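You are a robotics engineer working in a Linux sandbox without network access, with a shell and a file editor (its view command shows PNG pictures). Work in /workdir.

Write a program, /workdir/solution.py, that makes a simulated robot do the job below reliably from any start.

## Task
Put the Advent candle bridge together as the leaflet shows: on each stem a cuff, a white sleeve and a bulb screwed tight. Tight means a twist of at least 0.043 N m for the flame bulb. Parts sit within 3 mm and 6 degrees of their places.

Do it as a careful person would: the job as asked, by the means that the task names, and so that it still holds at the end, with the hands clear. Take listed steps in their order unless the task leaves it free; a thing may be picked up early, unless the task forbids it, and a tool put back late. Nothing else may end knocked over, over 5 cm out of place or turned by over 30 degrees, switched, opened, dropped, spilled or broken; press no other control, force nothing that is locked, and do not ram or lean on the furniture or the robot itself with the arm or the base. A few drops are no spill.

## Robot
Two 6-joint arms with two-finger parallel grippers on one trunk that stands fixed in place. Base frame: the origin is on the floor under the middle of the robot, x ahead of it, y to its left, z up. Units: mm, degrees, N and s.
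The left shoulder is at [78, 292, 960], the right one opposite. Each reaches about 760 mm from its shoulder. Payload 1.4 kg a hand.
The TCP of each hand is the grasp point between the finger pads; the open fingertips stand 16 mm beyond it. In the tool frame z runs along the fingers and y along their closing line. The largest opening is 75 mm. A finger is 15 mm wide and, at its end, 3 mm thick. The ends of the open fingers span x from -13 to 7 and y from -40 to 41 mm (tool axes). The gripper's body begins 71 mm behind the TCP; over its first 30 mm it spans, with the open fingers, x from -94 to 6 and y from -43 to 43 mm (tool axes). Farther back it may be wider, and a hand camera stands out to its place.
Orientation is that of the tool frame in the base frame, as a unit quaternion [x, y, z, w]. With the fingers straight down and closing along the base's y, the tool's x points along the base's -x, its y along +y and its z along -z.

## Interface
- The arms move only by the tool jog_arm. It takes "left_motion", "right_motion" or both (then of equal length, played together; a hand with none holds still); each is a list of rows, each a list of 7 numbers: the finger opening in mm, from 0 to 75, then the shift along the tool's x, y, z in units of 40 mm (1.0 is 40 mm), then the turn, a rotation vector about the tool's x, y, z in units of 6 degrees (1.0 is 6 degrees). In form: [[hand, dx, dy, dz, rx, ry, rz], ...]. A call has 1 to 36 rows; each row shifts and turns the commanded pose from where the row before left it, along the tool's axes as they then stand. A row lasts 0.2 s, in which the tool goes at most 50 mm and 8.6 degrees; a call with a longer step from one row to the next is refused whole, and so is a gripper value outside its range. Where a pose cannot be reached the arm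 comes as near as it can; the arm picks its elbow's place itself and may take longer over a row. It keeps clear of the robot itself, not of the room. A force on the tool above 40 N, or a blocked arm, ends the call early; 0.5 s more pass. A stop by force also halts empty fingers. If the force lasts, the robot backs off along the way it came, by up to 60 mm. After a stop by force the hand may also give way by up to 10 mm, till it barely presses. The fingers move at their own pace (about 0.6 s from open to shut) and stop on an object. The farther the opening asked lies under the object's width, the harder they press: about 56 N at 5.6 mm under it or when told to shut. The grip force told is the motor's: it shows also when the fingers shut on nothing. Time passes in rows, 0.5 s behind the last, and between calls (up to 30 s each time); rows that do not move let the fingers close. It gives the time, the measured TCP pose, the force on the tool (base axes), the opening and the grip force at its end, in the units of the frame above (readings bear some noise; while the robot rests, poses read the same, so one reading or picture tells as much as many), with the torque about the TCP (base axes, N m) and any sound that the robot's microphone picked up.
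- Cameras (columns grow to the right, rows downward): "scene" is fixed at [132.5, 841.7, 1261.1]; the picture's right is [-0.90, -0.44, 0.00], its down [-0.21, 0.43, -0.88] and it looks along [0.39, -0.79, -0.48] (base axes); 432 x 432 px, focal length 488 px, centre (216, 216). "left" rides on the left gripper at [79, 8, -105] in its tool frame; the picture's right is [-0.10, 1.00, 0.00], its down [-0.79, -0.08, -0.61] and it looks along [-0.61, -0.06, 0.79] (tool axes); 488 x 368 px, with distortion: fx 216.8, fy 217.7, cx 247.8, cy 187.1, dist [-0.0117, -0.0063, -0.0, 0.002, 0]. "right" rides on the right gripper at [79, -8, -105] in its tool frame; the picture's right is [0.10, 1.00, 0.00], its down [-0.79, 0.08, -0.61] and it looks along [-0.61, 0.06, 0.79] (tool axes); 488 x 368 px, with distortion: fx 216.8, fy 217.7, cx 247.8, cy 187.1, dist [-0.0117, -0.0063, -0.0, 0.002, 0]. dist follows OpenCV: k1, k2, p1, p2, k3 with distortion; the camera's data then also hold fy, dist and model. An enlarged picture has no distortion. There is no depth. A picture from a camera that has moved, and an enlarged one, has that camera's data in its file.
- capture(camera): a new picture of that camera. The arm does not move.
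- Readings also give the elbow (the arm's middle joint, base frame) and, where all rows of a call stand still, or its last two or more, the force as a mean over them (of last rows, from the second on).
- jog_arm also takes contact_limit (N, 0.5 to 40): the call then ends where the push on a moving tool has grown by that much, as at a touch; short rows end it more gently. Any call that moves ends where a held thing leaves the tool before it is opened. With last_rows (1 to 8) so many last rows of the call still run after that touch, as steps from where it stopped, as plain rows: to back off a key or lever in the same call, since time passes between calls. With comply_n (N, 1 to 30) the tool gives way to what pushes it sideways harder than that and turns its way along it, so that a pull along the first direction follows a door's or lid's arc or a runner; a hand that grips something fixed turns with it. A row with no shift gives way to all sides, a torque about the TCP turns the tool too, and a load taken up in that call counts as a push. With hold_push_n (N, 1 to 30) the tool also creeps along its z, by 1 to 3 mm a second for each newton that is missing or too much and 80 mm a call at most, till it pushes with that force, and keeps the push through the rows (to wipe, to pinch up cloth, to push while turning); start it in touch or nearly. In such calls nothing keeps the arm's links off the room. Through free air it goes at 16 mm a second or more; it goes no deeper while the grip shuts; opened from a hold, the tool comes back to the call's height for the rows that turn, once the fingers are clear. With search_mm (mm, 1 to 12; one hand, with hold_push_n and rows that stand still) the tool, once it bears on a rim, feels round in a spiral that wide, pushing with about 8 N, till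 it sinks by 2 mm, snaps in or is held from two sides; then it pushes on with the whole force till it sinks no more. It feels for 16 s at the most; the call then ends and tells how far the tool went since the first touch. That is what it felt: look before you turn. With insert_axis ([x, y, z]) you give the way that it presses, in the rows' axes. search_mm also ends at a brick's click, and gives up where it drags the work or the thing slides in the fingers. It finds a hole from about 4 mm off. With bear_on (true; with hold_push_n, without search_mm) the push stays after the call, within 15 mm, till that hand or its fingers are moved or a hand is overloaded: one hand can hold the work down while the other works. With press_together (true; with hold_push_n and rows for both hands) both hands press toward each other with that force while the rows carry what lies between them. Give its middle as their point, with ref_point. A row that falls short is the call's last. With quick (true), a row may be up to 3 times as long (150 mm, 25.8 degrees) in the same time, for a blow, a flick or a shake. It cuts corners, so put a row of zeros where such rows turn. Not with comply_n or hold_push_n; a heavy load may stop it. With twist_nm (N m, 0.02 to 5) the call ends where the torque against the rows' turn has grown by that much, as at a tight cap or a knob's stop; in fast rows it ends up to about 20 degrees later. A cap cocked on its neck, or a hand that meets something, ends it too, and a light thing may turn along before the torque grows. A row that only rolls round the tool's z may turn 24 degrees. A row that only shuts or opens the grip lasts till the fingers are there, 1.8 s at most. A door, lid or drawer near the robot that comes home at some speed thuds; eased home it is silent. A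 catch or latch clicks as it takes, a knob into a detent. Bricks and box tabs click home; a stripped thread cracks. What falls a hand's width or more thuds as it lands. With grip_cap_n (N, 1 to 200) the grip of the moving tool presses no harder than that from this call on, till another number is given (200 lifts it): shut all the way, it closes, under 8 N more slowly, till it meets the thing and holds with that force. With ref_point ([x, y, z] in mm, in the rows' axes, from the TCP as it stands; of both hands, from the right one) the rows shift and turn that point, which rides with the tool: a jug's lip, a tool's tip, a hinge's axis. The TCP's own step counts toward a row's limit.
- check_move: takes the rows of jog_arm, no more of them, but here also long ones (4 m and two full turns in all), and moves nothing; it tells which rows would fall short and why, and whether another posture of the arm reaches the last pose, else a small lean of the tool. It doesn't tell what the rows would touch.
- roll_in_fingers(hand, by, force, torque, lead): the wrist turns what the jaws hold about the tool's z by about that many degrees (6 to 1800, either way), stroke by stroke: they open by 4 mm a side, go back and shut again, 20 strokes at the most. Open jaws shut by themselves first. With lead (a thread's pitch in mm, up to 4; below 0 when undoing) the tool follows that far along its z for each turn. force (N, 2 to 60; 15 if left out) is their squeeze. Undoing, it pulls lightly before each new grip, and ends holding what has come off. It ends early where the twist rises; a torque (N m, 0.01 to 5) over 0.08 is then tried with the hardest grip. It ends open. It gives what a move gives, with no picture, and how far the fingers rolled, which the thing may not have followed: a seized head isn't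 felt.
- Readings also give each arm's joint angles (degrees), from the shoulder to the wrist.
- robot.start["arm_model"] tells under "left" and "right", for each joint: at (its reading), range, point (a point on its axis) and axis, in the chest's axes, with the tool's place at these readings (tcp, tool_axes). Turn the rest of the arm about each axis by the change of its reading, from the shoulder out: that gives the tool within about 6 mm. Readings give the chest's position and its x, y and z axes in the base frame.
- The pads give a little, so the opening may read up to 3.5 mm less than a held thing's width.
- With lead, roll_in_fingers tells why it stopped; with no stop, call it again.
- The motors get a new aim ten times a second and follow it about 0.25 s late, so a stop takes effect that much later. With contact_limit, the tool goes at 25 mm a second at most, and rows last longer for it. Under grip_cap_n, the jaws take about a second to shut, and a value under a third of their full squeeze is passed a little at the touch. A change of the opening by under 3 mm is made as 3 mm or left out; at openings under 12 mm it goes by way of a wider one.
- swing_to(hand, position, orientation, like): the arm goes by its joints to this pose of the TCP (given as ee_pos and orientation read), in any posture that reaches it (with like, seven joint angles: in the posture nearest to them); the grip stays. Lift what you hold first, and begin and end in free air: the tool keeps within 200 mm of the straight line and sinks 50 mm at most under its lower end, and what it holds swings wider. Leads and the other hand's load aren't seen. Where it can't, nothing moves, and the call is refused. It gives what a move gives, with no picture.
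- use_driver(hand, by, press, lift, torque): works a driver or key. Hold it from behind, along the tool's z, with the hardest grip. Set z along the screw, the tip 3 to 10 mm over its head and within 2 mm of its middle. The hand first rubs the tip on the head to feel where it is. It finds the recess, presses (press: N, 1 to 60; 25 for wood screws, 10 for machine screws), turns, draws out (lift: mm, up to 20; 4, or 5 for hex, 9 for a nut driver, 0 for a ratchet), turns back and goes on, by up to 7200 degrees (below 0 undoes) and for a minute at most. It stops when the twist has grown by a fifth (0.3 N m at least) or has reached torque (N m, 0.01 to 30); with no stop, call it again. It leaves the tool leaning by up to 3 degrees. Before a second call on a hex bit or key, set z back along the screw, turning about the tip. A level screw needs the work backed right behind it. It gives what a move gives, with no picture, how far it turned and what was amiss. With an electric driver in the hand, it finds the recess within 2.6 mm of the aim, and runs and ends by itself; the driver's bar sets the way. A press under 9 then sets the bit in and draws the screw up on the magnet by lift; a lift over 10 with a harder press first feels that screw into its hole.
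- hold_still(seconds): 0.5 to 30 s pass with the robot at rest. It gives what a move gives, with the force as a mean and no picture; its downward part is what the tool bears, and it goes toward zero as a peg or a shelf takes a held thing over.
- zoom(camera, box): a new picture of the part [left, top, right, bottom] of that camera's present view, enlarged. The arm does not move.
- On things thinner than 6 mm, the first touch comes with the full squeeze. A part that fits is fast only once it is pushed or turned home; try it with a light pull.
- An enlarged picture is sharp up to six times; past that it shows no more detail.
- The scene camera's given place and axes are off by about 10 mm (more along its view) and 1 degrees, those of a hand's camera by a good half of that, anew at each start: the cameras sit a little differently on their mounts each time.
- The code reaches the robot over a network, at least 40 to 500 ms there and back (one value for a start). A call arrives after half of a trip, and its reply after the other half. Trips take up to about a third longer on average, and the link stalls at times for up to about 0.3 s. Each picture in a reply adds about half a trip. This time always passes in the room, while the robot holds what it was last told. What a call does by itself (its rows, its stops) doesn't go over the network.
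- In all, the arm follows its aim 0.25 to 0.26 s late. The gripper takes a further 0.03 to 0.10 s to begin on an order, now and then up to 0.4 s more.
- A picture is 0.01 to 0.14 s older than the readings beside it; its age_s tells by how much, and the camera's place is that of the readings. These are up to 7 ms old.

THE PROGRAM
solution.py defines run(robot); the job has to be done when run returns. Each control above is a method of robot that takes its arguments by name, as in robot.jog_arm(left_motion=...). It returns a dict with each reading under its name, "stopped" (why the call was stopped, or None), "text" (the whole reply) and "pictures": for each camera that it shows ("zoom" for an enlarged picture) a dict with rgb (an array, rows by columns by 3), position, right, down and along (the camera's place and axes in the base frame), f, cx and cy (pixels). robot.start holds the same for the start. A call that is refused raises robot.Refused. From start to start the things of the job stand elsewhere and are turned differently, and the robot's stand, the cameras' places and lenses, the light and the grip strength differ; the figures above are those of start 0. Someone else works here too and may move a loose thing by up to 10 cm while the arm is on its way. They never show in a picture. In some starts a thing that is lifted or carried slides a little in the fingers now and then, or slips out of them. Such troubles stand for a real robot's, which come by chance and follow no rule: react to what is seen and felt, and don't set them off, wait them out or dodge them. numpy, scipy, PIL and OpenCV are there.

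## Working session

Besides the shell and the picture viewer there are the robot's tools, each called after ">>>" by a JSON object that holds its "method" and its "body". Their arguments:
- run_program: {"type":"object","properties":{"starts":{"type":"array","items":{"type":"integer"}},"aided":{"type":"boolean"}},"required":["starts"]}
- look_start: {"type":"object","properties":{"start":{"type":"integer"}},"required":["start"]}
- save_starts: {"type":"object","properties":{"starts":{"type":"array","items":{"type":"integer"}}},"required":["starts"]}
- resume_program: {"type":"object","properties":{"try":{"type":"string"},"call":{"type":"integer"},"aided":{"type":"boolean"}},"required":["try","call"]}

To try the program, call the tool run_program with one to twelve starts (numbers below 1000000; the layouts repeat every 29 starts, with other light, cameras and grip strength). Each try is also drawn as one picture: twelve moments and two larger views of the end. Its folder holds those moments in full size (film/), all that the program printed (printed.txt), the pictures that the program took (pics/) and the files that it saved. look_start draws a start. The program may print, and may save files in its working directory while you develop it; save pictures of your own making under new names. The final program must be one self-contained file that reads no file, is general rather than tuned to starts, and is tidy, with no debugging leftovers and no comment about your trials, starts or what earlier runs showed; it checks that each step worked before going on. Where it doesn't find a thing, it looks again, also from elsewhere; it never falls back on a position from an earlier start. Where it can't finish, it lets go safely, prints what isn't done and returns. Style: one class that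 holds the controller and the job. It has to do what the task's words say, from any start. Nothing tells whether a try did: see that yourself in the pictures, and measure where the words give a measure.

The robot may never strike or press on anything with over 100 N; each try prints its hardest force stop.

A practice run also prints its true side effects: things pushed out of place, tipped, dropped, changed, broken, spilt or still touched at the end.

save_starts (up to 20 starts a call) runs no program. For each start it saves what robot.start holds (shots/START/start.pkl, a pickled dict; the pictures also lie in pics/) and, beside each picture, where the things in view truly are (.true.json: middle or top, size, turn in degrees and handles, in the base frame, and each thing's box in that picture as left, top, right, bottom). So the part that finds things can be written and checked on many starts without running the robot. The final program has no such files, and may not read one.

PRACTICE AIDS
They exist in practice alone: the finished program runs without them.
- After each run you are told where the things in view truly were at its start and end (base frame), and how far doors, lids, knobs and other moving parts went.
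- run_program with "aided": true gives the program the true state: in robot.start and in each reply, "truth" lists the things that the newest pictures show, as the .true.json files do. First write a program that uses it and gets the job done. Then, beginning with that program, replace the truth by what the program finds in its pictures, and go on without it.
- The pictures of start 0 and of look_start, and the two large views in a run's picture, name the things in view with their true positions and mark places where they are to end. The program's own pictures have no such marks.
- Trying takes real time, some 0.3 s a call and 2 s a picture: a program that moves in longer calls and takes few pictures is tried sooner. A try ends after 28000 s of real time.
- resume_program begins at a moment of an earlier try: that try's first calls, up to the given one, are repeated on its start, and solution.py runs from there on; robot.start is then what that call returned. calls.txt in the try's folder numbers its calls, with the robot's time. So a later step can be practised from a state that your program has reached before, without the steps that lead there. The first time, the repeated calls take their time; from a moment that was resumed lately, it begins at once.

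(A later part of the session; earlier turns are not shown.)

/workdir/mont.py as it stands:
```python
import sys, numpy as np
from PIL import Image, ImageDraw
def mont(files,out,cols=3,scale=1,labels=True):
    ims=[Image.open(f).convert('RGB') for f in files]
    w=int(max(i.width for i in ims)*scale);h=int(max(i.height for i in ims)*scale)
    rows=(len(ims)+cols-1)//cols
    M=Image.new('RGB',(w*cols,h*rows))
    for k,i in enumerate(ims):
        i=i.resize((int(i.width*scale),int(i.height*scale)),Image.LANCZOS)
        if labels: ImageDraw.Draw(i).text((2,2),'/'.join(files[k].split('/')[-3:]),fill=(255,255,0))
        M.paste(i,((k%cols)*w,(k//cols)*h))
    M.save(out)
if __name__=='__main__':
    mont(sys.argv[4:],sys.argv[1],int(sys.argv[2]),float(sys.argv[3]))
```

```bash
cd /workdir; python3 - <<'E'
import json,glob
for s in list(range(32))+[58,59,87,88]:
    t=json.load(open(f'/workdir/shots/{s}/pics/000_scene.true.json'))['things']
    c=json.load(open(f'/workdir/shots/{s}/pics/000_scene.json'))
    b=[x for x in t if 'base' in x['name']][0]
    print(s,'base',b['centre'],b['yaw'],'cam',c['position'],c['f'])
    for n in ['cuff','sleeve','bulb']:
        print('    ',n,' '.join('(%d,%d,%d|%d,%d)'%(*x['centre'],x['yaw'],x['tilt']) for x in t if n in x['name']))
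    o=[x for x in t if not any(n in x['name'] for n in ['cuff','sleeve','bulb','base'])]
    if o: print(o)
E
```

```text
0 base [470.0, 3.0, 817.0] 171.0 cam [132.5, 841.7, 1261.1] 488.2
     cuff (430,439,755|78,0) (560,360,755|99,0) (329,262,754|114,25) (543,-184,755|-106,0) (553,-379,753|7,21)
     sleeve (623,431,775|33,0) (407,284,783|-78,0) (452,322,783|-46,0) (329,-376,775|-4,0) (622,-249,783|76,0)
     bulb (509,478,748|80,92) (579,240,747|93,96) (306,312,748|-129,92) (601,-145,747|126,96) (415,-272,755|8,96)
1 base [554.0, 59.0, 817.0] -89.0 cam [-24.8, 770.4, 1255.6] 354.1
     cuff (668,354,752|-125,21) (457,386,755|-124,0) (367,275,752|61,17) (598,-168,752|172,17) (398,-362,753|99,26)
     sleeve (428,444,783|164,0) (469,456,783|77,0) (620,261,783|37,0) (448,-162,783|64,0) (419,-266,783|99,0)
     bulb (359,385,747|-36,96) (550,474,747|-80,96) (568,368,755|-79,96) (609,-382,755|-73,96) (391,-181,747|-8,95)
2 base [488.0, 85.0, 817.0] 63.0 cam [-309.2, 692.5, 1166.3] 405.6
     cuff (394,364,755|74,0) (318,403,752|-26,17) (512,523,753|-46,21) (560,-178,755|28,0) (562,-331,753|176,24)
     sleeve (537,388,783|173,0) (623,504,775|-113,0) (504,439,783|27,0) (397,-225,783|-84,0) (518,-299,783|161,0)
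     bulb (389,456,755|-22,96) (580,438,755|151,96) (571,286,748|-133,92) (406,-185,755|-1,96) (356,-331,749|-36,87)
3 base [483.0, 25.0, 817.0] 176.0 cam [185.0, -883.2, 1088.5] 472.5
     cuff (490,421,751|-55,16) (408,379,755|22,0) (408,197,754|-36,25) (330,-336,755|169,0) (399,-410,755|87,0)
     sleeve (513,300,783|12,0) (492,210,783|25,0) (556,382,783|-162,0) (589,-337,783|92,0) (519,-327,783|141,0)
     bulb (608,195,755|-165,96) (330,398,748|124,96) (393,315,755|13,96) (328,-163,747|-58,95) (575,-195,747|-92,96)
4 base [476.0, 66.0, 817.0] 131.0 cam [-1076.5, 1490.9, 1682.1] 593.5
     cuff (415,441,755|13,0) (351,435,755|96,0) (405,291,755|-59,0) (622,-315,753|73,22) (427,-143,755|-177,0)
     sleeve (583,272,783|-42,0) (341,296,783|131,0) (639,350,766|24,62) (620,-171,783|55,0) (433,-272,783|-147,0)
     bulb (361,344,755|-115,96) (633,457,747|-124,96) (474,488,750|133,84) (414,-357,747|-73,96) (453,-329,755|-160,96)
5 base [472.0, 13.0, 817.0] 168.0 cam [52.1, 1673.2, 1275.8] 593.5
     cuff (383,469,755|-80,0) (384,264,755|-84,0) (594,279,755|-109,0) (385,-198,755|-159,0) (509,-321,755|103,0)
     sleeve (522,361,783|54,0) (565,336,783|46,0) (316,270,775|142,0) (545,-193,783|13,0) (582,-344,783|154,0)
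     bulb (356,408,755|-120,96) (563,498,748|37,92) (641,363,748|-6,92) (439,-153,750|46,84) (373,-280,755|-39,96)
6 base [482.0, 47.0, 817.0] -84.0 cam [308.4, -865.9, 1302.8] 421.5
     cuff (463,478,751|82,16) (325,360,755|-90,0) (380,242,752|89,17) (441,-280,755|-88,0) (359,-377,751|80,17)
     sleeve (572,364,775|11,0) (454,328,783|89,0) (619,406,751|87,90) (442,-408,751|178,90) (526,-272,783|21,0)
     bulb (454,417,755|100,96) (435,220,748|-91,92) (355,442,755|-83,96) (327,-256,755|-1,96) (617,-195,747|-5,96)
7 base [481.0, -255.0, 817.0] 23.0 cam [-22.7, -1363.7, 1275.4] 593.5
     cuff (398,118,755|97,0) (510,227,752|8,17) (388,-8,752|-112,17) (539,-604,755|-39,0) (318,-486,752|83,20)
     sleeve (294,47,751|-89,90) (348,116,783|-62,0) (598,128,783|87,0) (473,-410,783|-178,0) (555,-402,783|-9,0)
     bulb (575,208,756|-59,92) (636,87,747|34,96) (330,173,755|155,96) (304,-424,748|166,92) (530,-491,755|40,96)
8 base [470.0, -262.0, 817.0] -151.0 cam [204.9, -1086.3, 1235.4] 405.6
     cuff (410,159,755|-50,0) (588,10,752|105,19) (344,76,755|-83,0) (396,-473,755|59,0) (339,-600,755|50,0)
     sleeve (508,213,783|85,0) (654,70,751|-87,90) (451,256,751|1,90) (566,-593,783|-111,0) (544,-430,783|-105,0)
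     bulb (529,-8,748|-119,92) (635,106,748|-51,102) (558,218,755|155,96) (478,-612,755|-90,96) (304,-454,748|-149,104)
9 base [485.0, -15.0, 817.0] -71.0 cam [177.3, -1263.0, 1196.8] 593.5
     cuff (323,341,753|148,22) (457,403,751|124,16) (359,260,755|-180,0) (545,-327,755|-149,0) (561,-429,747|169,0)
     sleeve (431,288,783|-112,0) (601,418,775|113,0) (622,213,783|-27,0) (536,-259,783|-91,0) (435,-405,783|23,0)
     bulb (623,341,751|50,80) (510,215,755|-151,96) (630,315,751|75,82) (353,-315,755|-133,96) (379,-370,755|-33,96)
10 base [525.0, -8.0, 817.0] 173.0 cam [-18.2, 1526.3, 1551.6] 593.5
     cuff (538,470,752|120,21) (608,262,755|71,0) (380,277,754|119,27) (383,-179,755|129,0) (500,-189,755|41,0)
     sleeve (411,444,783|-138,0) (568,355,783|152,0) (335,406,751|82,90) (512,-279,783|-168,0) (621,-204,783|-32,0)
     bulb (547,294,755|-156,96) (422,386,755|-117,96) (601,421,755|-50,96) (464,-309,755|38,96) (567,-344,755|-24,96)
11 base [447.0, 125.0, 817.0] -38.0 cam [255.5, 989.5, 1219.1] 363.3
     cuff (289,529,747|19,0) (267,361,751|-152,15) (330,319,755|-86,0) (536,-266,755|-91,0) (278,-310,755|104,0)
     sleeve (413,428,783|18,0) (482,390,783|27,0) (553,400,783|-67,0) (468,-322,783|-66,0) (572,-140,751|108,90)
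     bulb (381,364,755|10,96) (566,505,747|-159,96) (351,438,755|36,96) (367,-101,747|-106,95) (541,-119,748|-29,94)
12 base [485.0, 36.0, 817.0] 8.0 cam [72.2, -1063.6, 1280.1] 593.5
     cuff (452,306,755|167,0) (611,439,753|23,24) (340,295,755|-33,0) (437,-153,755|-64,0) (317,-171,747|78,0)
     sleeve (387,502,783|-94,0) (420,428,783|-18,0) (505,550,751|-180,90) (531,-146,783|-151,0) (511,-99,783|-116,0)
     bulb (514,374,755|88,96) (625,500,748|57,92) (621,361,751|-88,111) (406,-279,755|127,96) (564,-264,755|1,96)
13 base [551.0, 21.0, 817.0] -89.0 cam [190.6, 1195.4, 1411.8] 593.5
     cuff (501,359,755|101,0) (369,315,755|115,0) (446,230,755|55,0) (329,-223,754|16,29) (588,-366,755|-180,0)
     sleeve (401,419,783|-134,0) (357,255,783|-120,0) (568,277,783|64,0) (401,-420,783|33,0) (497,-350,783|71,0)
     bulb (491,274,755|-177,96) (606,372,748|-6,92) (325,196,748|-98,92) (385,-296,755|-84,96) (530,-251,755|-47,96)
14 base [468.0, 47.0, 817.0] 103.0 cam [178.4, 314.4, 1814.6] 428.3
     cuff (520,444,755|-98,0) (315,385,751|180,14) (321,298,751|-22,17) (599,-282,754|26,28) (396,-272,755|-115,0)
     sleeve (601,423,783|26,0) (427,378,783|-126,0) (427,280,783|34,0) (492,-322,783|-147,0) (505,-259,783|-167,0)
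     bulb (378,335,755|-143,96) (373,485,747|25,96) (523,371,755|48,96) (587,-337,755|-158,96) (323,-138,748|88,92)
15 base [523.0, -166.0, 817.0] 19.0 cam [-92.8, -827.1, 1108.6] 384.0
     cuff (419,101,753|57,21) (664,303,753|-108,24) (465,165,755|-77,0) (399,-345,753|-35,25) (499,-521,755|61,0)
     sleeve (338,240,751|-101,90) (584,162,783|-9,0) (617,101,783|-7,0) (370,-481,775|95,0) (558,-490,783|-173,0)
     bulb (469,307,755|130,96) (428,278,755|-146,96) (427,220,755|180,96) (482,-435,755|-158,96) (441,-374,755|164,96)
16 base [434.0, 42.0, 817.0] 175.0 cam [174.9, -1528.3, 1472.9] 593.5
     cuff (317,418,755|-94,0) (328,363,755|171,0) (470,313,755|29,0) (436,-347,752|163,19) (340,-313,755|39,0)
     sleeve (435,258,783|-158,0) (529,379,783|12,0) (573,244,775|-140,0) (533,-222,783|77,0) (476,-152,783|-165,0)
     bulb (516,426,755|169,96) (289,479,748|33,102) (451,382,755|116,96) (381,-143,755|36,96) (436,-234,755|101,96)
17 base [486.0, -16.0, 817.0] -68.0 cam [210.6, -900.3, 1138.0] 469.3
     cuff (597,314,755|-81,0) (371,371,755|61,0) (317,279,751|93,16) (574,-344,755|13,0) (469,-429,755|-100,0)
     sleeve (522,409,783|131,0) (604,366,783|68,0) (567,412,783|13,0) (499,-282,783|-143,0) (403,-316,783|-103,0)
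     bulb (370,260,755|65,96) (414,186,747|51,96) (510,257,755|-68,96) (583,-395,755|162,96) (312,-425,747|-142,96)
18 base [527.0, 71.0, 817.0] 39.0 cam [-737.1, 2352.2, 1999.0] 593.5
     cuff (426,389,755|55,0) (570,365,755|124,0) (533,476,752|1,18) (486,-173,755|12,0) (373,-372,753|49,24)
     sleeve (367,409,775|180,0) (585,448,783|49,0) (670,476,775|126,0) (672,-323,775|40,0) (560,-312,783|95,0)
     bulb (498,236,748|-96,92) (723,318,748|-34,92) (686,288,749|-79,89) (545,-398,750|-163,110) (499,-353,755|-163,96)
19 base [528.0, 82.0, 817.0] -67.0 cam [-5.6, 835.7, 1305.6] 496.4
     cuff (405,454,755|101,0) (340,299,752|152,17) (614,427,752|-105,20) (326,-298,755|67,0) (435,-316,755|177,0)
     sleeve (501,420,783|-118,0) (572,257,751|2,90) (536,255,751|-179,90) (626,-246,751|85,90) (542,-297,783|-56,0)
     bulb (342,484,755|-168,96) (528,501,755|-19,96) (475,286,747|-53,96) (322,-105,755|51,96) (477,-142,755|-178,96)
20 base [486.0, 34.0, 817.0] -170.0 cam [-374.6, 2014.8, 1413.2] 593.5
     cuff (623,410,751|-56,16) (524,395,755|-72,0) (333,231,755|112,0) (394,-216,755|125,0) (337,-278,752|-120,18)
     sleeve (389,388,783|38,0) (507,192,775|34,0) (580,311,783|132,0) (517,-235,783|144,0) (556,-447,751|11,90)
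     bulb (589,182,748|-125,102) (340,386,755|11,96) (362,439,748|112,92) (407,-405,755|107,96) (586,-365,755|179,96)
21 base [514.0, 32.0, 817.0] -158.0 cam [138.5, -202.0, 1828.3] 334.5
     cuff (578,298,755|-84,0) (406,414,755|177,0) (559,406,755|-1,0) (426,-200,755|29,0) (647,-363,751|-138,16)
     sleeve (453,441,783|1,0) (375,203,751|179,90) (422,302,783|23,0) (448,-309,783|138,0) (637,-277,783|143,0)
     bulb (642,399,755|-158,96) (680,481,748|50,92) (603,213,748|-110,92) (556,-276,755|-116,96) (428,-362,755|110,96)
22 base [482.0, 97.0, 817.0] -137.0 cam [176.1, 942.2, 1200.4] 471.9
     cuff (352,447,755|76,0) (518,296,752|-167,20) (333,310,747|-142,0) (330,-97,753|49,24) (556,-292,755|148,0)
     sleeve (462,402,783|-137,0) (499,431,783|-47,0) (646,515,751|114,90) (429,-183,783|-45,0) (600,-183,783|149,0)
     bulb (594,307,748|-127,103) (551,407,755|97,96) (393,512,747|86,96) (428,-308,748|-123,92) (638,-137,748|31,102)
23 base [531.0, -15.0, 817.0] 94.0 cam [63.6, 852.3, 1096.9] 522.6
     cuff (544,404,755|-38,0) (608,257,752|27,20) (400,190,752|-9,18) (362,-244,755|34,0) (516,-418,755|-114,0)
     sleeve (582,322,783|-48,0) (420,251,783|-111,0) (509,345,783|66,0) (356,-309,783|-175,0) (596,-326,783|-30,0)
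     bulb (505,297,755|134,96) (342,266,755|-76,96) (354,221,755|10,96) (615,-236,755|75,96) (431,-265,755|111,96)
24 base [410.0, 104.0, 817.0] 151.0 cam [254.5, -874.9, 1275.7] 416.8
     cuff (273,467,753|-94,21) (320,364,755|-89,0) (295,295,755|34,0) (352,-163,755|-146,0) (281,-296,755|21,0)
     sleeve (382,402,783|-130,0) (550,434,783|-12,0) (571,302,775|26,0) (502,-314,783|8,0) (357,-418,751|-4,90)
     bulb (467,446,755|77,96) (513,497,749|166,88) (418,245,748|-83,90) (337,-272,755|119,96) (315,-221,755|-125,96)
25 base [517.0, 45.0, 817.0] -55.0 cam [154.1, -790.1, 1239.6] 422.8
     cuff (622,352,752|20,17) (542,265,755|-78,0) (375,291,755|-90,0) (331,-333,755|-104,0) (422,-372,753|157,21)
     sleeve (599,477,775|-38,0) (365,242,775|159,0) (481,478,775|-178,0) (453,-164,783|50,0) (656,-302,751|90,90)
     bulb (415,440,755|-126,96) (393,363,755|-81,96) (397,332,755|-33,96) (495,-299,755|128,96) (517,-177,755|173,96)
26 base [504.0, -68.0, 817.0] 123.0 cam [-28.6, -843.9, 1270.0] 456.2
     cuff (350,338,753|137,25) (435,352,755|69,0) (400,188,755|-90,0) (610,-322,752|14,17) (315,-471,752|-151,19)
     sleeve (555,232,783|166,0) (489,110,751|180,90) (327,147,775|23,0) (411,-366,783|-105,0) (535,-440,783|-115,0)
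     bulb (518,321,755|-136,96) (316,268,748|-14,92) (552,-242,748|73,92) (583,-386,755|-111,96)
[{'name': 'second candle board', 'centre': [458.0, -361.0, 752.0], 'size': [210.0, 280.0, 24.0], 'yaw': -89.0, 'tilt': 0, 'foot_top_z': [740.0, 764.0], 'box': [221, 257, 411, 370]}]
27 base [460.0, 37.0, 817.0] -46.0 cam [99.6, -1195.2, 1297.6] 593.5
     cuff (324,351,753|136,24) (565,399,755|138,0) (397,307,755|173,0) (439,-244,755|-179,0) (617,-324,753|53,24)
     sleeve (564,212,783|18,0) (351,409,783|163,0) (650,254,751|90,90) (648,-257,751|95,90) (403,-319,783|-71,0)
     bulb (510,278,755|170,96) (411,436,748|112,92) (297,224,747|118,96) (613,-413,747|151,95) (518,-327,755|34,96)
28 base [530.0, 10.0, 817.0] 9.0 cam [173.7, 1220.1, 1275.8] 593.5
     cuff (667,365,752|-112,20) (369,359,752|125,20) (412,429,755|18,0) (396,-278,755|-17,0) (547,-229,755|-121,0)
     sleeve (580,391,783|10,0) (546,206,751|0,90) (582,456,783|137,0) (639,-333,783|61,0) (547,-295,783|33,0)
     bulb (439,369,755|-128,96) (552,320,755|-4,96) (359,261,748|-157,92) (606,-343,755|30,96) (489,-366,755|-137,96)
29 base [470.0, 3.0, 817.0] 171.0 cam [205.5, 904.0, 1144.7] 498.4
     cuff (430,439,755|78,0) (560,360,755|99,0) (329,262,754|114,25) (543,-184,755|-106,0) (553,-379,753|7,21)
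     sleeve (623,431,775|33,0) (407,284,783|-78,0) (452,322,783|-46,0) (329,-376,775|-4,0) (622,-249,783|76,0)
     bulb (509,478,748|80,92) (579,240,747|93,96) (306,312,748|-129,92) (601,-145,747|126,96) (415,-272,755|8,96)
30 base [554.0, 59.0, 817.0] -89.0 cam [334.8, 950.9, 1153.1] 531.7
     cuff (668,354,752|-125,21) (457,386,755|-124,0) (367,275,752|61,17) (598,-168,752|172,17) (398,-362,753|99,26)
     sleeve (428,444,783|164,0) (469,456,783|77,0) (620,261,783|37,0) (448,-162,783|64,0) (419,-266,783|99,0)
     bulb (359,385,747|-36,96) (550,474,747|-80,96) (568,368,755|-79,96) (609,-382,755|-73,96) (391,-181,747|-8,95)
31 base [488.0, 85.0, 817.0] 63.0 cam [-62.9, 882.9, 1210.5] 461.2
     cuff (394,364,755|74,0) (318,403,752|-26,17) (512,523,753|-46,21) (560,-178,755|28,0) (562,-331,753|176,24)
     sleeve (537,388,783|173,0) (623,504,775|-113,0) (504,439,783|27,0) (397,-225,783|-84,0) (518,-299,783|161,0)
     bulb (389,456,755|-22,96) (580,438,755|151,96) (571,286,748|-133,92) (406,-185,755|-1,96) (356,-331,749|-36,87)
58 base [470.0, 3.0, 817.0] 171.0 cam [274.0, 929.9, 1113.0] 519.3
     cuff (430,439,755|78,0) (560,360,755|99,0) (329,262,754|114,25) (543,-184,755|-106,0) (553,-379,753|7,21)
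     sleeve (623,431,775|33,0) (407,284,783|-78,0) (452,322,783|-46,0) (329,-376,775|-4,0) (622,-249,783|76,0)
     bulb (509,478,748|80,92) (579,240,747|93,96) (306,312,748|-129,92) (601,-145,747|126,96) (415,-272,755|8,96)
59 base [554.0, 59.0, 817.0] -89.0 cam [269.5, 947.1, 1173.4] 498.7
     cuff (668,354,752|-125,21) (457,386,755|-124,0) (367,275,752|61,17) (598,-168,752|172,17) (398,-362,753|99,26)
     sleeve (428,444,783|164,0) (469,456,783|77,0) (620,261,783|37,0) (448,-162,783|64,0) (419,-266,783|99,0)
     bulb (359,385,747|-36,96) (550,474,747|-80,96) (568,368,755|-79,96) (609,-382,755|-73,96) (391,-181,747|-8,95)
87 base [470.0, 3.0, 817.0] 171.0 cam [-473.1, -699.6, 1433.4] 560.9
     cuff (430,439,755|78,0) (560,360,755|99,0) (329,262,754|114,25) (543,-184,755|-106,0) (553,-379,753|7,21)
     sleeve (623,431,775|33,0) (407,284,783|-78,0) (452,322,783|-46,0) (329,-376,775|-4,0) (622,-249,783|76,0)
     bulb (509,479,748|80,92) (579,240,747|93,96) (306,312,748|-129,92) (601,-145,747|126,96) (415,-272,755|8,96)
88 base [554.0, 59.0, 817.0] -89.0 cam [184.3, 900.8, 1161.7] 459.5
     cuff (668,354,752|-125,21) (457,386,755|-123,0) (367,275,752|61,17) (598,-168,752|172,17) (398,-362,753|99,26)
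     sleeve (428,444,783|164,0) (469,456,783|77,0) (620,261,783|38,0) (448,-162,783|64,0) (419,-266,783|99,0)
     bulb (359,385,747|-35,96) (550,475,747|-80,96) (568,368,755|-79,96) (609,-382,755|-73,96) (391,-181,747|-8,95)
```

```bash
cd /workdir; cat > solution.py <<'E'
import numpy as np, time, os, pickle
from scipy.spatial.transform import Rotation as Rot
def show(r):
    print({k:(v if k!='pictures' else {c:{a:(b if a!='rgb' else b.shape) for a,b in p.items()} for c,p in v.items()}) for k,v in r.items() if k not in('arm_model','truth')})
def run(robot):
    print(os.getcwd(), os.listdir('.'), dir(robot))
    r=robot.zoom(camera='scene',box=[0,55,200,255]); show(r)
    r=robot.zoom(camera='scene',box=[80,120,200,240])
    r=robot.zoom(camera='scene',box=[165,130,325,290])
    r=robot.zoom(camera='scene',box=[230,150,302,222])
    r=robot.zoom(camera='scene',box=[60,320,170,430])
    r=robot.zoom(camera='scene',box=[230,280,302,352])
    r=robot.zoom(camera='scene',box=[90,250,190,350])
    r=robot.zoom(camera='left',box=[140,120,340,270]); show(r)
    r=robot.zoom(camera='left',box=[140,120,340,320]); show(r)
    r=robot.zoom(camera='left',box=[0,0,488,368]); show(r)
    r=robot.capture(camera='left'); show(r)
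    z=[75,0,0,0,0,0,0]
    for i in range(3):
        r=robot.jog_arm(left_motion=[z]); show(r)
    for i in range(4):
        r=robot.jog_arm(left_motion=[[75,-0.5,0,0,0,0,0]]); print(r['t'],r['left_ee_pos'],r['left_orientation'],r['left_force'])
    for i in range(8):
        r=robot.jog_arm(left_motion=[[75,0,0.025,0,0,0,0]]); print(r['t'],r['left_ee_pos'],r['left_orientation'],r['left_force'])
    for i in range(8):
        r=robot.jog_arm(left_motion=[[75,0,-0.025,0,0,0,0]]); print(r['t'],r['left_ee_pos'],r['left_orientation'],r['left_force'])
    for i in range(8):
        r=robot.jog_arm(left_motion=[[75,0,0,0.025,0,0,0]]); print(r['t'],r['left_ee_pos'],r['left_orientation'],r['left_force'])
    for i in range(8):
        r=robot.jog_arm(left_motion=[[75,0,0,-0.025,0,0,0]]); print(r['t'],r['left_ee_pos'],r['left_orientation'],r['left_force'])
    r=robot.check_move(left_motion=[[75,-20,0,0,0,0,0]]); show(r)
    r=robot.check_move(left_motion=[[75,-2,0,0,0,0,0]]); show(r)
    r=robot.hold_still(seconds=1); show(r)
    for o in (40,20,0):
        r=robot.jog_arm(left_motion=[[o,0,0,0,0,0,0]]); print(r['t'],r['left_opening'],r['left_finger_force'])
        r=robot.zoom(camera='left',box=[140,100,340,300])
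    r=robot.capture(camera='left')
E
```

```text
(no output)
```

>>> {"method": "run_program", "body": {"starts": [0], "aided": true}}

```text
start 0: the program ran to its end; ended at 44 s after 60 calls; force stops 0; side effects: none; picture: runs/004_start0/film.png
truly, at the start (base frame, mm): stepped candle base middle [470.0, 3.0, 817.0], turned 171.0 degrees; candle cuff middle [430.0, 439.0, 755.0], turned 78.0 degrees; candle sleeve middle [623.0, 431.0, 775.0], turned 33.0 degrees; candle cuff middle [560.0, 360.0, 755.0], turned 99.0 degrees; candle sleeve middle [407.0, 284.0, 783.0], turned -78.0 degrees; candle cuff middle [329.0, 262.0, 754.0], turned 114.0 degrees; candle sleeve middle [452.0, 322.0, 783.0], turned -46.0 degrees; candle cuff middle [543.0, -184.0, 755.0], turned -106.0 degrees; candle sleeve middle [329.0, -376.0, 775.0], turned -4.0 degrees; candle cuff middle [553.0, -379.0, 753.0], turned 7.0 degrees; candle sleeve middle [622.0, -249.0, 783.0], turned 76.0 degrees; flame bulb middle [509.0, 478.0, 748.0], turned 80.0 degrees; flame bulb middle [579.0, 240.0, 747.0], turned 93.0 degrees; flame bulb middle [306.0, 312.0, 748.0], turned -129.0 degrees; flame bulb middle [601.0, -145.0, 747.0], turned 126.0 degrees; flame bulb middle [415.0, -272.0, 755.0], turned 8.0 degrees
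truly, at the end (base frame, mm): stepped candle base middle [470.0, 3.0, 817.0], turned 171.0 degrees; candle cuff middle [430.0, 439.0, 755.0], turned 78.0 degrees; candle sleeve middle [623.0, 431.0, 775.0], turned 33.0 degrees; candle cuff middle [560.0, 360.0, 755.0], turned 99.0 degrees; candle sleeve middle [407.0, 284.0, 783.0], turned -78.0 degrees; candle cuff middle [329.0, 262.0, 754.0], turned 114.0 degrees; candle sleeve middle [452.0, 322.0, 783.0], turned -46.0 degrees; candle cuff middle [543.0, -184.0, 755.0], turned -106.0 degrees; candle sleeve middle [329.0, -376.0, 775.0], turned -4.0 degrees; candle cuff middle [553.0, -379.0, 753.0], turned 7.0 degrees; candle sleeve middle [622.0, -249.0, 783.0], turned 76.0 degrees; flame bulb middle [509.0, 478.0, 748.0], turned 80.0 degrees; flame bulb middle [579.0, 240.0, 747.0], turned 93.0 degrees; flame bulb middle [306.0, 312.0, 748.0], turned -129.0 degrees; flame bulb middle [601.0, -145.0, 747.0], turned 126.0 degrees; flame bulb middle [415.0, -272.0, 755.0], turned 8.0 degrees
and 0.0 degrees; no clear posture reaches the last pose from here)', 'left hand would fall short': 'row 1 (row 1: joint 4 at its end (1 is at the shoulder); short by 781.0 mm and 0.0 degrees; no clear posture reaches the last pose from here)', 'pictures': {}}
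{'stopped': None, 'text': 'left hand would fall short: row 1 (row 1: joint 4 at its end (1 is at the shoulder); short by 61.0 mm and 0.0 degrees; no clear posture reaches the last pose from here; it does with the tool turned by [11.0, -11.0, 0.0] degrees about the base axes)', 'left hand would fall short': 'row 1 (row 1: joint 4 at its end (1 is at the shoulder); short by 61.0 mm and 0.0 degrees; no clear posture reaches the last pose from here; it does with the tool turned by [11.0, -11.0, 0.0] degrees about the base axes)', 'pictures': {}}
{'stopped': None, 'text': 't: 39.7\nleft_ee_pos: [359.9, 186.7, 1012.1]\nleft_orientation: [0.002, 1.0, 0.002, 0.006]\nleft_force: [-1.8, 1.1, -1.3]\nleft_mean force: [-2.22, 1.2, -1.82]\nleft_ft_torque: [-0.01, -0.01, -0.04]\nleft_opening: 75.0\nleft_finger_force: 0.1\nleft_joint angles: [18.5, 20.2, 0.0, 73.3, 85.9, 90.4, 18.3]\nleft_elbow: [165.1, 265.0, 1208.0]\nright_ee_pos: [275.1, -446.0, 979.5]\nright_orientation: [0.0, 1.0, -0.003, -0.006]\nright_force: [-0.3, 0.7, 0.0]\nright_mean force: [0.04, 0.04, -0.22]\nright_ft_torque: [0.0, -0.04, 0.0]\nright_opening: 75.0\nright_finger_force: 0.1\nright_joint angles: [-29.0, 5.8, 0.0, 98.7, 75.9, 90.7, -29.0]\nright_elbow: [100.8, -323.0, 1223.0]\nchest position: [0.0, -0.1, 960.0]\nchest axes: [[1.0, 0.0, 0.0], [0.0, 1.0, 0.0], [0.0, 0.0, 1.0]]', 't': 39.7, 'left_ee_pos': [359.9, 186.7, 1012.1], 'left_orientation': [0.002, 1.0, 0.002, 0.006], 'left_force': [-1.8, 1.1, -1.3], 'left_mean force': [-2.22, 1.2, -1.82], 'left_ft_torque': [-0.01, -0.01, -0.04], 'left_opening': 75.0, 'left_finger_force': 0.1, 'left_joint angles': [18.5, 20.2, 0.0, 73.3, 85.9, 90.4, 18.3], 'left_elbow': [165.1, 265.0, 1208.0], 'right_ee_pos': [275.1, -446.0, 979.5], 'right_orientation': [0.0, 1.0, -0.003, -0.006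], 'right_force': [-0.3, 0.7, 0.0], 'right_mean force': [0.04, 0.04, -0.22], 'right_ft_torque': [0.0, -0.04, 0.0], 'right_opening': 75.0, 'right_finger_force': 0.1, 'right_joint angles': [-29.0, 5.8, 0.0, 98.7, 75.9, 90.7, -29.0], 'right_elbow': [100.8, -323.0, 1223.0], 'chest position': [0.0, -0.1, 960.0], 'chest axes': [[1.0, 0.0, 0.0], [0.0, 1.0, 0.0], [0.0, 0.0, 1.0]], 'pictures': {}}
40.7 39.9 0.1
42.2 20.1 0.0
43.5 0.0 42.9
```

```bash
cd /workdir; ls runs/004_start0 runs/004_start0/pics | head -80; cut -c1-900 runs/004_start0/printed.txt | head -60; head -30 runs/004_start0/calls.txt
```

```text
runs/004_start0:
calls.txt
film
film.png
pics
printed.txt
solution.py

runs/004_start0/pics:
000_left.json
000_left.png
000_right.json
000_right.png
000_scene.json
000_scene.png
001_zoom.json
001_zoom.png
002_zoom.json
002_zoom.png
003_zoom.json
003_zoom.png
004_zoom.json
004_zoom.png
005_zoom.json
005_zoom.png
006_zoom.json
006_zoom.png
007_zoom.json
007_zoom.png
008_zoom.json
008_zoom.png
009_zoom.json
009_zoom.png
010_zoom.json
010_zoom.png
011_left.json
011_left.png
062_zoom.json
062_zoom.png
064_zoom.json
064_zoom.png
067_zoom.json
067_zoom.png
068_left.json
068_left.png
/workdir/runs/004_start0 ['.link', 'solution.py', 'printed.txt', 'pics'] ['Refused', '__class__', '__copy__', '__deepcopy__', '__delattr__', '__dict__', '__dir__', '__doc__', '__eq__', '__firstlineno__', '__format__', '__ge__', '__getattr__', '__getattribute__', '__getstate__', '__gt__', '__hash__', '__init__', '__init_subclass__', '__le__', '__lt__', '__module__', '__ne__', '__new__', '__reduce__', '__reduce_ex__', '__repr__', '__setattr__', '__sizeof__', '__static_attributes__', '__str__', '__subclasshook__', '__weakref__', '_answer', '_n', 'start']
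{'stopped': None, 'text': '2.16 times; it has an f, cx and cy of its own', '2.16 times; it has an f, cx and cy of its own': '', 'pictures': {'zoom': {'position': array([ 132.5,  841.7, 1261.1]), 'right': array([-0.8988, -0.4384,  0.    ]), 'down': array([-0.2092,  0.4289, -0.8788]), 'along': array([ 0.3853, -0.7899, -0.4771]), 'f': 1054.5, 'cx': 466.6, 'cy': 347.8, 'age_s': 0.023, 'rgb': (432, 432, 3)}}}
{'stopped': None, 'text': '2.43 times; it has an f, cx and cy of its own', '2.43 times; it has an f, cx and cy of its own': '', 'pictures': {'zoom': {'position': array([ 200.6,  192.1, 1115.6]), 'right': array([0.0967, 0.9953, 0.0056]), 'down': array([ 0.7826, -0.0795,  0.6174]), 'along': array([ 0.6149, -0.0553, -0.7866]), 'f': 525.9, 'cx': 264.0, 'cy': 166.8, 'age_s': 0.031, 'rgb': (372, 488, 3)}}}
{'stopped': None, 'text': '1.85 times; it has an f, cx and cy of its own', '1.85 times; it has an f, cx and cy of its own': '', 'pictures': {'zoom': {'position': array([ 200.6,  192.1, 1115.6]), 'right': array([0.0967, 0.9953, 0.0056]), 'down': array([ 0.7826, -0.0795,  0.6174]), 'along': array([ 0.6149, -0.0553, -0.7866]), 'f': 401.2, 'cx': 259.4, 'cy': 124.4, 'age_s': 0.021, 'rgb': (372, 488, 3)}}}
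{'stopped': None, 'text': '0.94 times; it has an f, cx and cy of its own', '0.94 times; it has an f, cx and cy of its own': '', 'pictures': {'zoom': {'position': array([ 200.6,  192.1, 1115.6]), 'right': array([0.0967, 0.9953, 0.0056]), 'down': array([ 0.7826, -0.0795,  0.6174]), 'along': array([ 0.6149, -0.0553, -0.7866]), 'f': 203.9, 'cx': 251.0, 'cy': 189.6, 'age_s': 0.034, 'rgb': (372, 488, 3)}}}
{'stopped': None, 'text': 'taken', 'taken': '', 'pictures': {'left': {'position': array([ 200.6,  192.1, 1115.6]), 'right': array([0.0967, 0.9953, 0.0056]), 'down': array([ 0.7826, -0.0795,  0.6174]), 'along': array([ 0.6149, -0.0553, -0.7866]), 'f': 216.8, 'cx': 247.8, 'cy': 187.1, 'fy': 217.7, 'dist': array([-0.0117, -0.0063, -0.    ,  0.002 ,  0.    ]), 'model': 'radial', 'age_s': 0.037, 'rgb': (368, 488, 3)}}}
{'stopped': None, 'text': "t: 3.9\nleft_ee_pos: [279.7, 185.3, 1011.2]\nleft_orientation: [0.0, 1.0, 0.003, 0.003]\nleft_force: [0.4, -0.3, 0.7]\nleft_mean force: [0.13, 0.19, -0.16]\nleft_ft_torque: [-0.02, -0.01, 0.0]\nleft_opening: 75.0\nleft_finger_force: 0.0\nleft_joint angles: [23.7, 3.5, 0.0, 93.8, 82.4, 90.4, 23.7]\nleft_elbow: [92.8, 285.2, 1224.0]\nright_ee_pos: [275.1, -445.9, 979.5]\nright_orientation: [0.0, 1.0, -0.003, -0.006]\nright_force: [-0.1, -0.3, -0.4]\nright_mean force: [-0.01, -0.04, -0.1]\nright_ft_torque: [-0.02, -0.02, -0.02]\nright_opening: 75.0\nright_finger_force: 0.0\nright_joint angles: [-29.0, 5.8, 0.0, 98.7, 75.9, 90.7, -29.0]\nright_elbow: [100.8, -323.0, 1223.0]\nleft joints allow a turn about the tool's z of: [150.0, -90.0]\nchest position: [0.0, -0.1, 960.0]\nchest axes: [[1.0, 0.0, 0.0], [0.0, 1.0, 0.0], [0.0, 0.0, 1.0]]", 't': 3.9, 'left_ee_pos': [2
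{'stopped': None, 'text': "t: 4.8\nleft_ee_pos: [279.7, 185.3, 1011.2]\nleft_orientation: [0.0, 1.0, 0.003, 0.003]\nleft_force: [0.5, 0.6, -0.4]\nleft_mean force: [0.12, 0.01, 0.13]\nleft_ft_torque: [0.0, 0.02, 0.0]\nleft_opening: 75.0\nleft_finger_force: 0.1\nleft_joint angles: [23.7, 3.5, 0.0, 93.8, 82.4, 90.4, 23.7]\nleft_elbow: [92.8, 285.2, 1224.0]\nright_ee_pos: [275.1, -445.9, 979.5]\nright_orientation: [0.0, 1.0, -0.003, -0.006]\nright_force: [-0.7, 0.2, 0.1]\nright_mean force: [0.05, 0.0, -0.18]\nright_ft_torque: [-0.03, -0.01, 0.03]\nright_opening: 75.0\nright_finger_force: 0.1\nright_joint angles: [-29.0, 5.8, 0.0, 98.7, 75.9, 90.7, -29.0]\nright_elbow: [100.8, -323.0, 1223.0]\nleft joints allow a turn about the tool's z of: [150.0, -90.0]\nchest position: [0.0, -0.1, 960.0]\nchest axes: [[1.0, 0.0, 0.0], [0.0, 1.0, 0.0], [0.0, 0.0, 1.0]]", 't': 4.8, 'left_ee_pos': [279.7, 185
{'stopped': None, 'text': "t: 5.6\nleft_ee_pos: [279.7, 185.3, 1011.2]\nleft_orientation: [0.0, 1.0, 0.003, 0.003]\nleft_force: [0.0, -1.0, -0.4]\nleft_mean force: [0.05, 0.19, -0.13]\nleft_ft_torque: [0.01, 0.0, -0.01]\nleft_opening: 75.0\nleft_finger_force: 0.0\nleft_joint angles: [23.7, 3.5, 0.0, 93.8, 82.4, 90.4, 23.7]\nleft_elbow: [92.8, 285.2, 1224.0]\nright_ee_pos: [275.1, -445.9, 979.5]\nright_orientation: [0.0, 1.0, -0.003, -0.006]\nright_force: [-0.3, -0.4, 0.1]\nright_mean force: [-0.26, -0.25, 0.04]\nright_ft_torque: [-0.01, -0.01, -0.01]\nright_opening: 75.0\nright_finger_force: 0.1\nright_joint angles: [-29.0, 5.8, 0.0, 98.7, 75.9, 90.7, -29.0]\nright_elbow: [100.8, -323.0, 1223.0]\nleft joints allow a turn about the tool's z of: [150.0, -90.0]\nchest position: [0.0, -0.1, 960.0]\nchest axes: [[1.0, 0.0, 0.0], [0.0, 1.0, 0.0], [0.0, 0.0, 1.0]]", 't': 5.6, 'left_ee_pos': [27
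6.5 [297.2, 184.5, 1011.4] [0.0, 1.0, 0.002, 0.004] [-4.1, 0.6, -2.4]
7.4 [317.5, 184.1, 1011.8] [-0.001, 1.0, 0.002, 0.006] [-3.8, 1.2, -2.1]
8.3 [338.0, 184.6, 1011.9] [-0.001, 1.0, 0.002, 0.006] [-3.8, 0.0, -2.6]
9.2 [358.3, 184.9, 1013.0] [-0.001, 1.0, 0.002, 0.006] [-5.5, 1.4, -2.9]
10.1 [358.8, 184.5, 1013.4] [-0.001, 1.0, 0.002, 0.008] [-3.6, 0.0, -1.0]
11.0 [359.0, 184.9, 1013.6] [0.0, 1.0, 0.002, 0.008] [-1.2, 0.7, -0.2]
11.8 [359.3, 186.7, 1013.8] [0.0, 1.0, 0.002, 0.008] [-1.8, 0.6, -1.7]
12.7 [359.8, 187.4, 1013.5] [-0.001, 1.0, 0.002, 0.008] [-1.5, -0.2, -0.3]
13.6 [360.1, 188.5, 1013.6] [-0.001, 1.0, 0.002, 0.008] [-1.4, 0.1, -0.6]
14.5 [360.3, 189.8, 1013.7] [-0.001, 1.0, 0.002, 0.008] [1.4, -1.1, 1.8]
15.4 [360.3, 189.8, 1013.7] [-0.001, 1.0, 0.002, 0.008] [-0.1, -0.3, 0.5]
16.3 [360.9, 191.0, 1013.6] [-0.001, 1.0, 0.002, 0.008] [0.3, -0.5, 0.3]
17.1 [360.9, 191.0, 1013.6] [-0.001, 1.0, 0.002, 0.008] [0.7, -0.6, 0.4]
18.0 [360.8, 190.6, 1013.6] [-0.001, 1.0, 0.002, 0.008] [0.1, -0.5, 0.4]
18.9 [360.6, 189.9, 1013.7] [0.0, 1.0, 0.002, 0.008] [-1.0, 0.5, 0.0]
19.8 [360.2, 189.4, 1013.5] [0.001, 1.0, 0.002, 0.008] [-0.5, 0.0, 0.4]
20.7 [360.2, 189.3, 1013.5] [0.001, 1.0, 0.002, 0.008] [-1.6, 0.6, 0.1]
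21.6 [360.1, 189.0, 1013.3] [0.001, 1.0, 0.002, 0.008] [-1.4, 0.5, -1.3]
22.4 [359.7, 187.8, 1013.3] [0.002, 1.0, 0.002, 0.008] [-3.1, 0.8, -0.8]
23.3 [359.6, 187.2, 1012.6] [0.002, 1.0, 0.002, 0.006] [-2.5, 1.0, -2.1]
24.2 [359.8, 187.2, 1012.6] [0.002, 1.0, 0.002, 0.007] [-0.9, 1.0, -0.7]
25.1 [359.9, 187.1, 1012.5] [0.002, 1.0, 0.002, 0.007] [0.0, 1.3, -0.6]
26.0 [360.4, 187.0, 1012.5] [0.002, 1.0, 0.002, 0.008] [0.7, 0.8, 1.2]
26.9 [360.4, 187.0, 1012.5] [0.002, 1.0, 0.002, 0.008] [1.5, 0.9, 0.5]
27.8 [359.9, 186.7, 1010.7] [0.002, 1.0, 0.002, 0.007] [1.3, 0.1, 1.8]
28.8 [359.8, 186.7, 1008.4] [0.002, 1.0, 0.002, 0.005] [1.2, 0.0, 1.6]
29.7 [359.8, 186.7, 1008.3] [0.002, 1.0, 0.002, 0.005] [0.4, 0.5, 2.0]
30.6 [360.1, 186.6, 1006.1] [0.002, 1.0, 0.002, 0.005] [1.0, 0.7, 1.5]
31.4 [360.0, 186.6, 1006.1] [0.002, 1.0, 0.002, 0.005] [0.4, 0.6, -0.1]
32.3 [359.9, 186.6, 1006.2] [0.002, 1.0, 0.002, 0.004] [0.1, 0.7, -0.1]
33.2 [359.7, 186.7, 1006.2] [0.002, 1.0, 0.002, 0.004] [-0.4, 0.5, -1.3]
34.1 [359.5, 186.5, 1006.5] [0.002, 1.0, 0.003, 0.003] [-2.4, 0.9, -1.5]
35.0 [359.4, 186.7, 1007.6] [0.002, 1.0, 0.003, 0.004] [-1.9, 1.0, -2.1]
35.8 [359.4, 186.7, 1009.2] [0.002, 1.0, 0.003, 0.004] [-2.2, 0.8, -2.2]
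36.7 [359.6, 186.7, 1009.6] [0.002, 1.0, 0.002, 0.005] [-3.6, 1.8, -1.9]
37.6 [359.8, 186.7, 1012.1] [0.002, 1.0, 0.002, 0.006] [-2.2, 0.1, -1.5]
{'stopped': None, 'text': 'left hand would fall short: row 1 (row 1: joint 4 at its end (1 is at the shoulder); short by 781.0 mm and 0.0 degrees; no clear posture reaches the last pose from here)', 'left hand would fall short': 'row 1 (row 1: joint 4 at its end (1 is at the shoulder); short by 781.0 mm and 0.0 degrees; no clear posture reaches the last pose from here)', 'pictures': {}}
{'stopped': None, 'text': 'left hand would fall short: row 1 (row 1: joint 4 at its end (1 is at the shoulder); short by 61.0 mm and 0.0 degrees; no clear posture reaches the last pose from here; it does with the tool turned by [11.0, -11.0, 0.0] degrees about the base axes)', 'left hand would fall short': 'row 1 (row 1: joint 4 at its end (1 is at the shoulder); short by 61.0 mm and 0.0 degrees; no clear posture reaches the last pose from here; it does with the tool turned by [11.0, -11.0, 0.0] degrees about the base axes)', 'pictures': {}}
{'stopped': None, 'text': 't: 39.7\nleft_ee_pos: [359.9, 186.7, 1012.1]\nleft_orientation: [0.002, 1.0, 0.002, 0.006]\nleft_force: [-1.8, 1.1, -1.3]\nleft_mean force: [-2.22, 1.2, -1.82]\nleft_ft_torque: [-0.01, -0.01, -0.04]\nleft_opening: 75.0\nleft_finger_force: 0.1\nleft_joint angles: [18.5, 20.2, 0.0, 73.3, 85.9, 90.4, 18.3]\nleft_elbow: [165.1, 265.0, 1208.0]\nright_ee_pos: [275.1, -446.0, 979.5]\nright_orientation: [0.0, 1.0, -0.003, -0.006]\nright_force: [-0.3, 0.7, 0.0]\nright_mean force: [0.04, 0.04, -0.22]\nright_ft_torque: [0.0, -0.04, 0.0]\nright_opening: 75.0\nright_finger_force: 0.1\nright_joint angles: [-29.0, 5.8, 0.0, 98.7, 75.9, 90.7, -29.0]\nright_elbow: [100.8, -323.0, 1223.0]\nchest position: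 [0.0, -0.1, 960.0]\nchest axes: [[1.0, 0.0, 0.0], [0.0, 1.0, 0.0], [0.0, 0.0, 1.0]]', 't': 39.7, 'left_ee_pos': [359.9, 186.7, 1012.1], 'left_orientation': [0.002, 1.0, 0.002, 
40.7 39.9 0.1
42.2 20.1 0.0
43.5 0.0 42.9
1 0.1 s zoom
2 0.4 s zoom
3 0.7 s zoom
4 1.0 s zoom
5 1.3 s zoom
6 1.5 s zoom
7 1.8 s zoom
8 2.1 s zoom
9 2.4 s zoom
10 2.7 s zoom
11 2.9 s capture
12 3.9 s jog_arm
13 4.8 s jog_arm
14 5.6 s jog_arm
15 6.5 s jog_arm
16 7.4 s jog_arm
17 8.3 s jog_arm
18 9.2 s jog_arm
19 10.1 s jog_arm
20 11.0 s jog_arm
21 11.8 s jog_arm
22 12.7 s jog_arm
23 13.6 s jog_arm
24 14.5 s jog_arm
25 15.4 s jog_arm
26 16.3 s jog_arm
27 17.1 s jog_arm
28 18.0 s jog_arm
29 18.9 s jog_arm
30 19.8 s jog_arm
```

```bash
cd /workdir; python3 mont.py tmp/a.png 3 1.3 runs/004_start0/pics/00{1,2,3,4,5,6,7}_zoom.png; python3 mont.py tmp/b.png 3 1.2 runs/004_start0/pics/{008,009,010,062,064,067}_zoom.png runs/004_start0/pics/{011,068}_left.png
```

```text
(no output)
```

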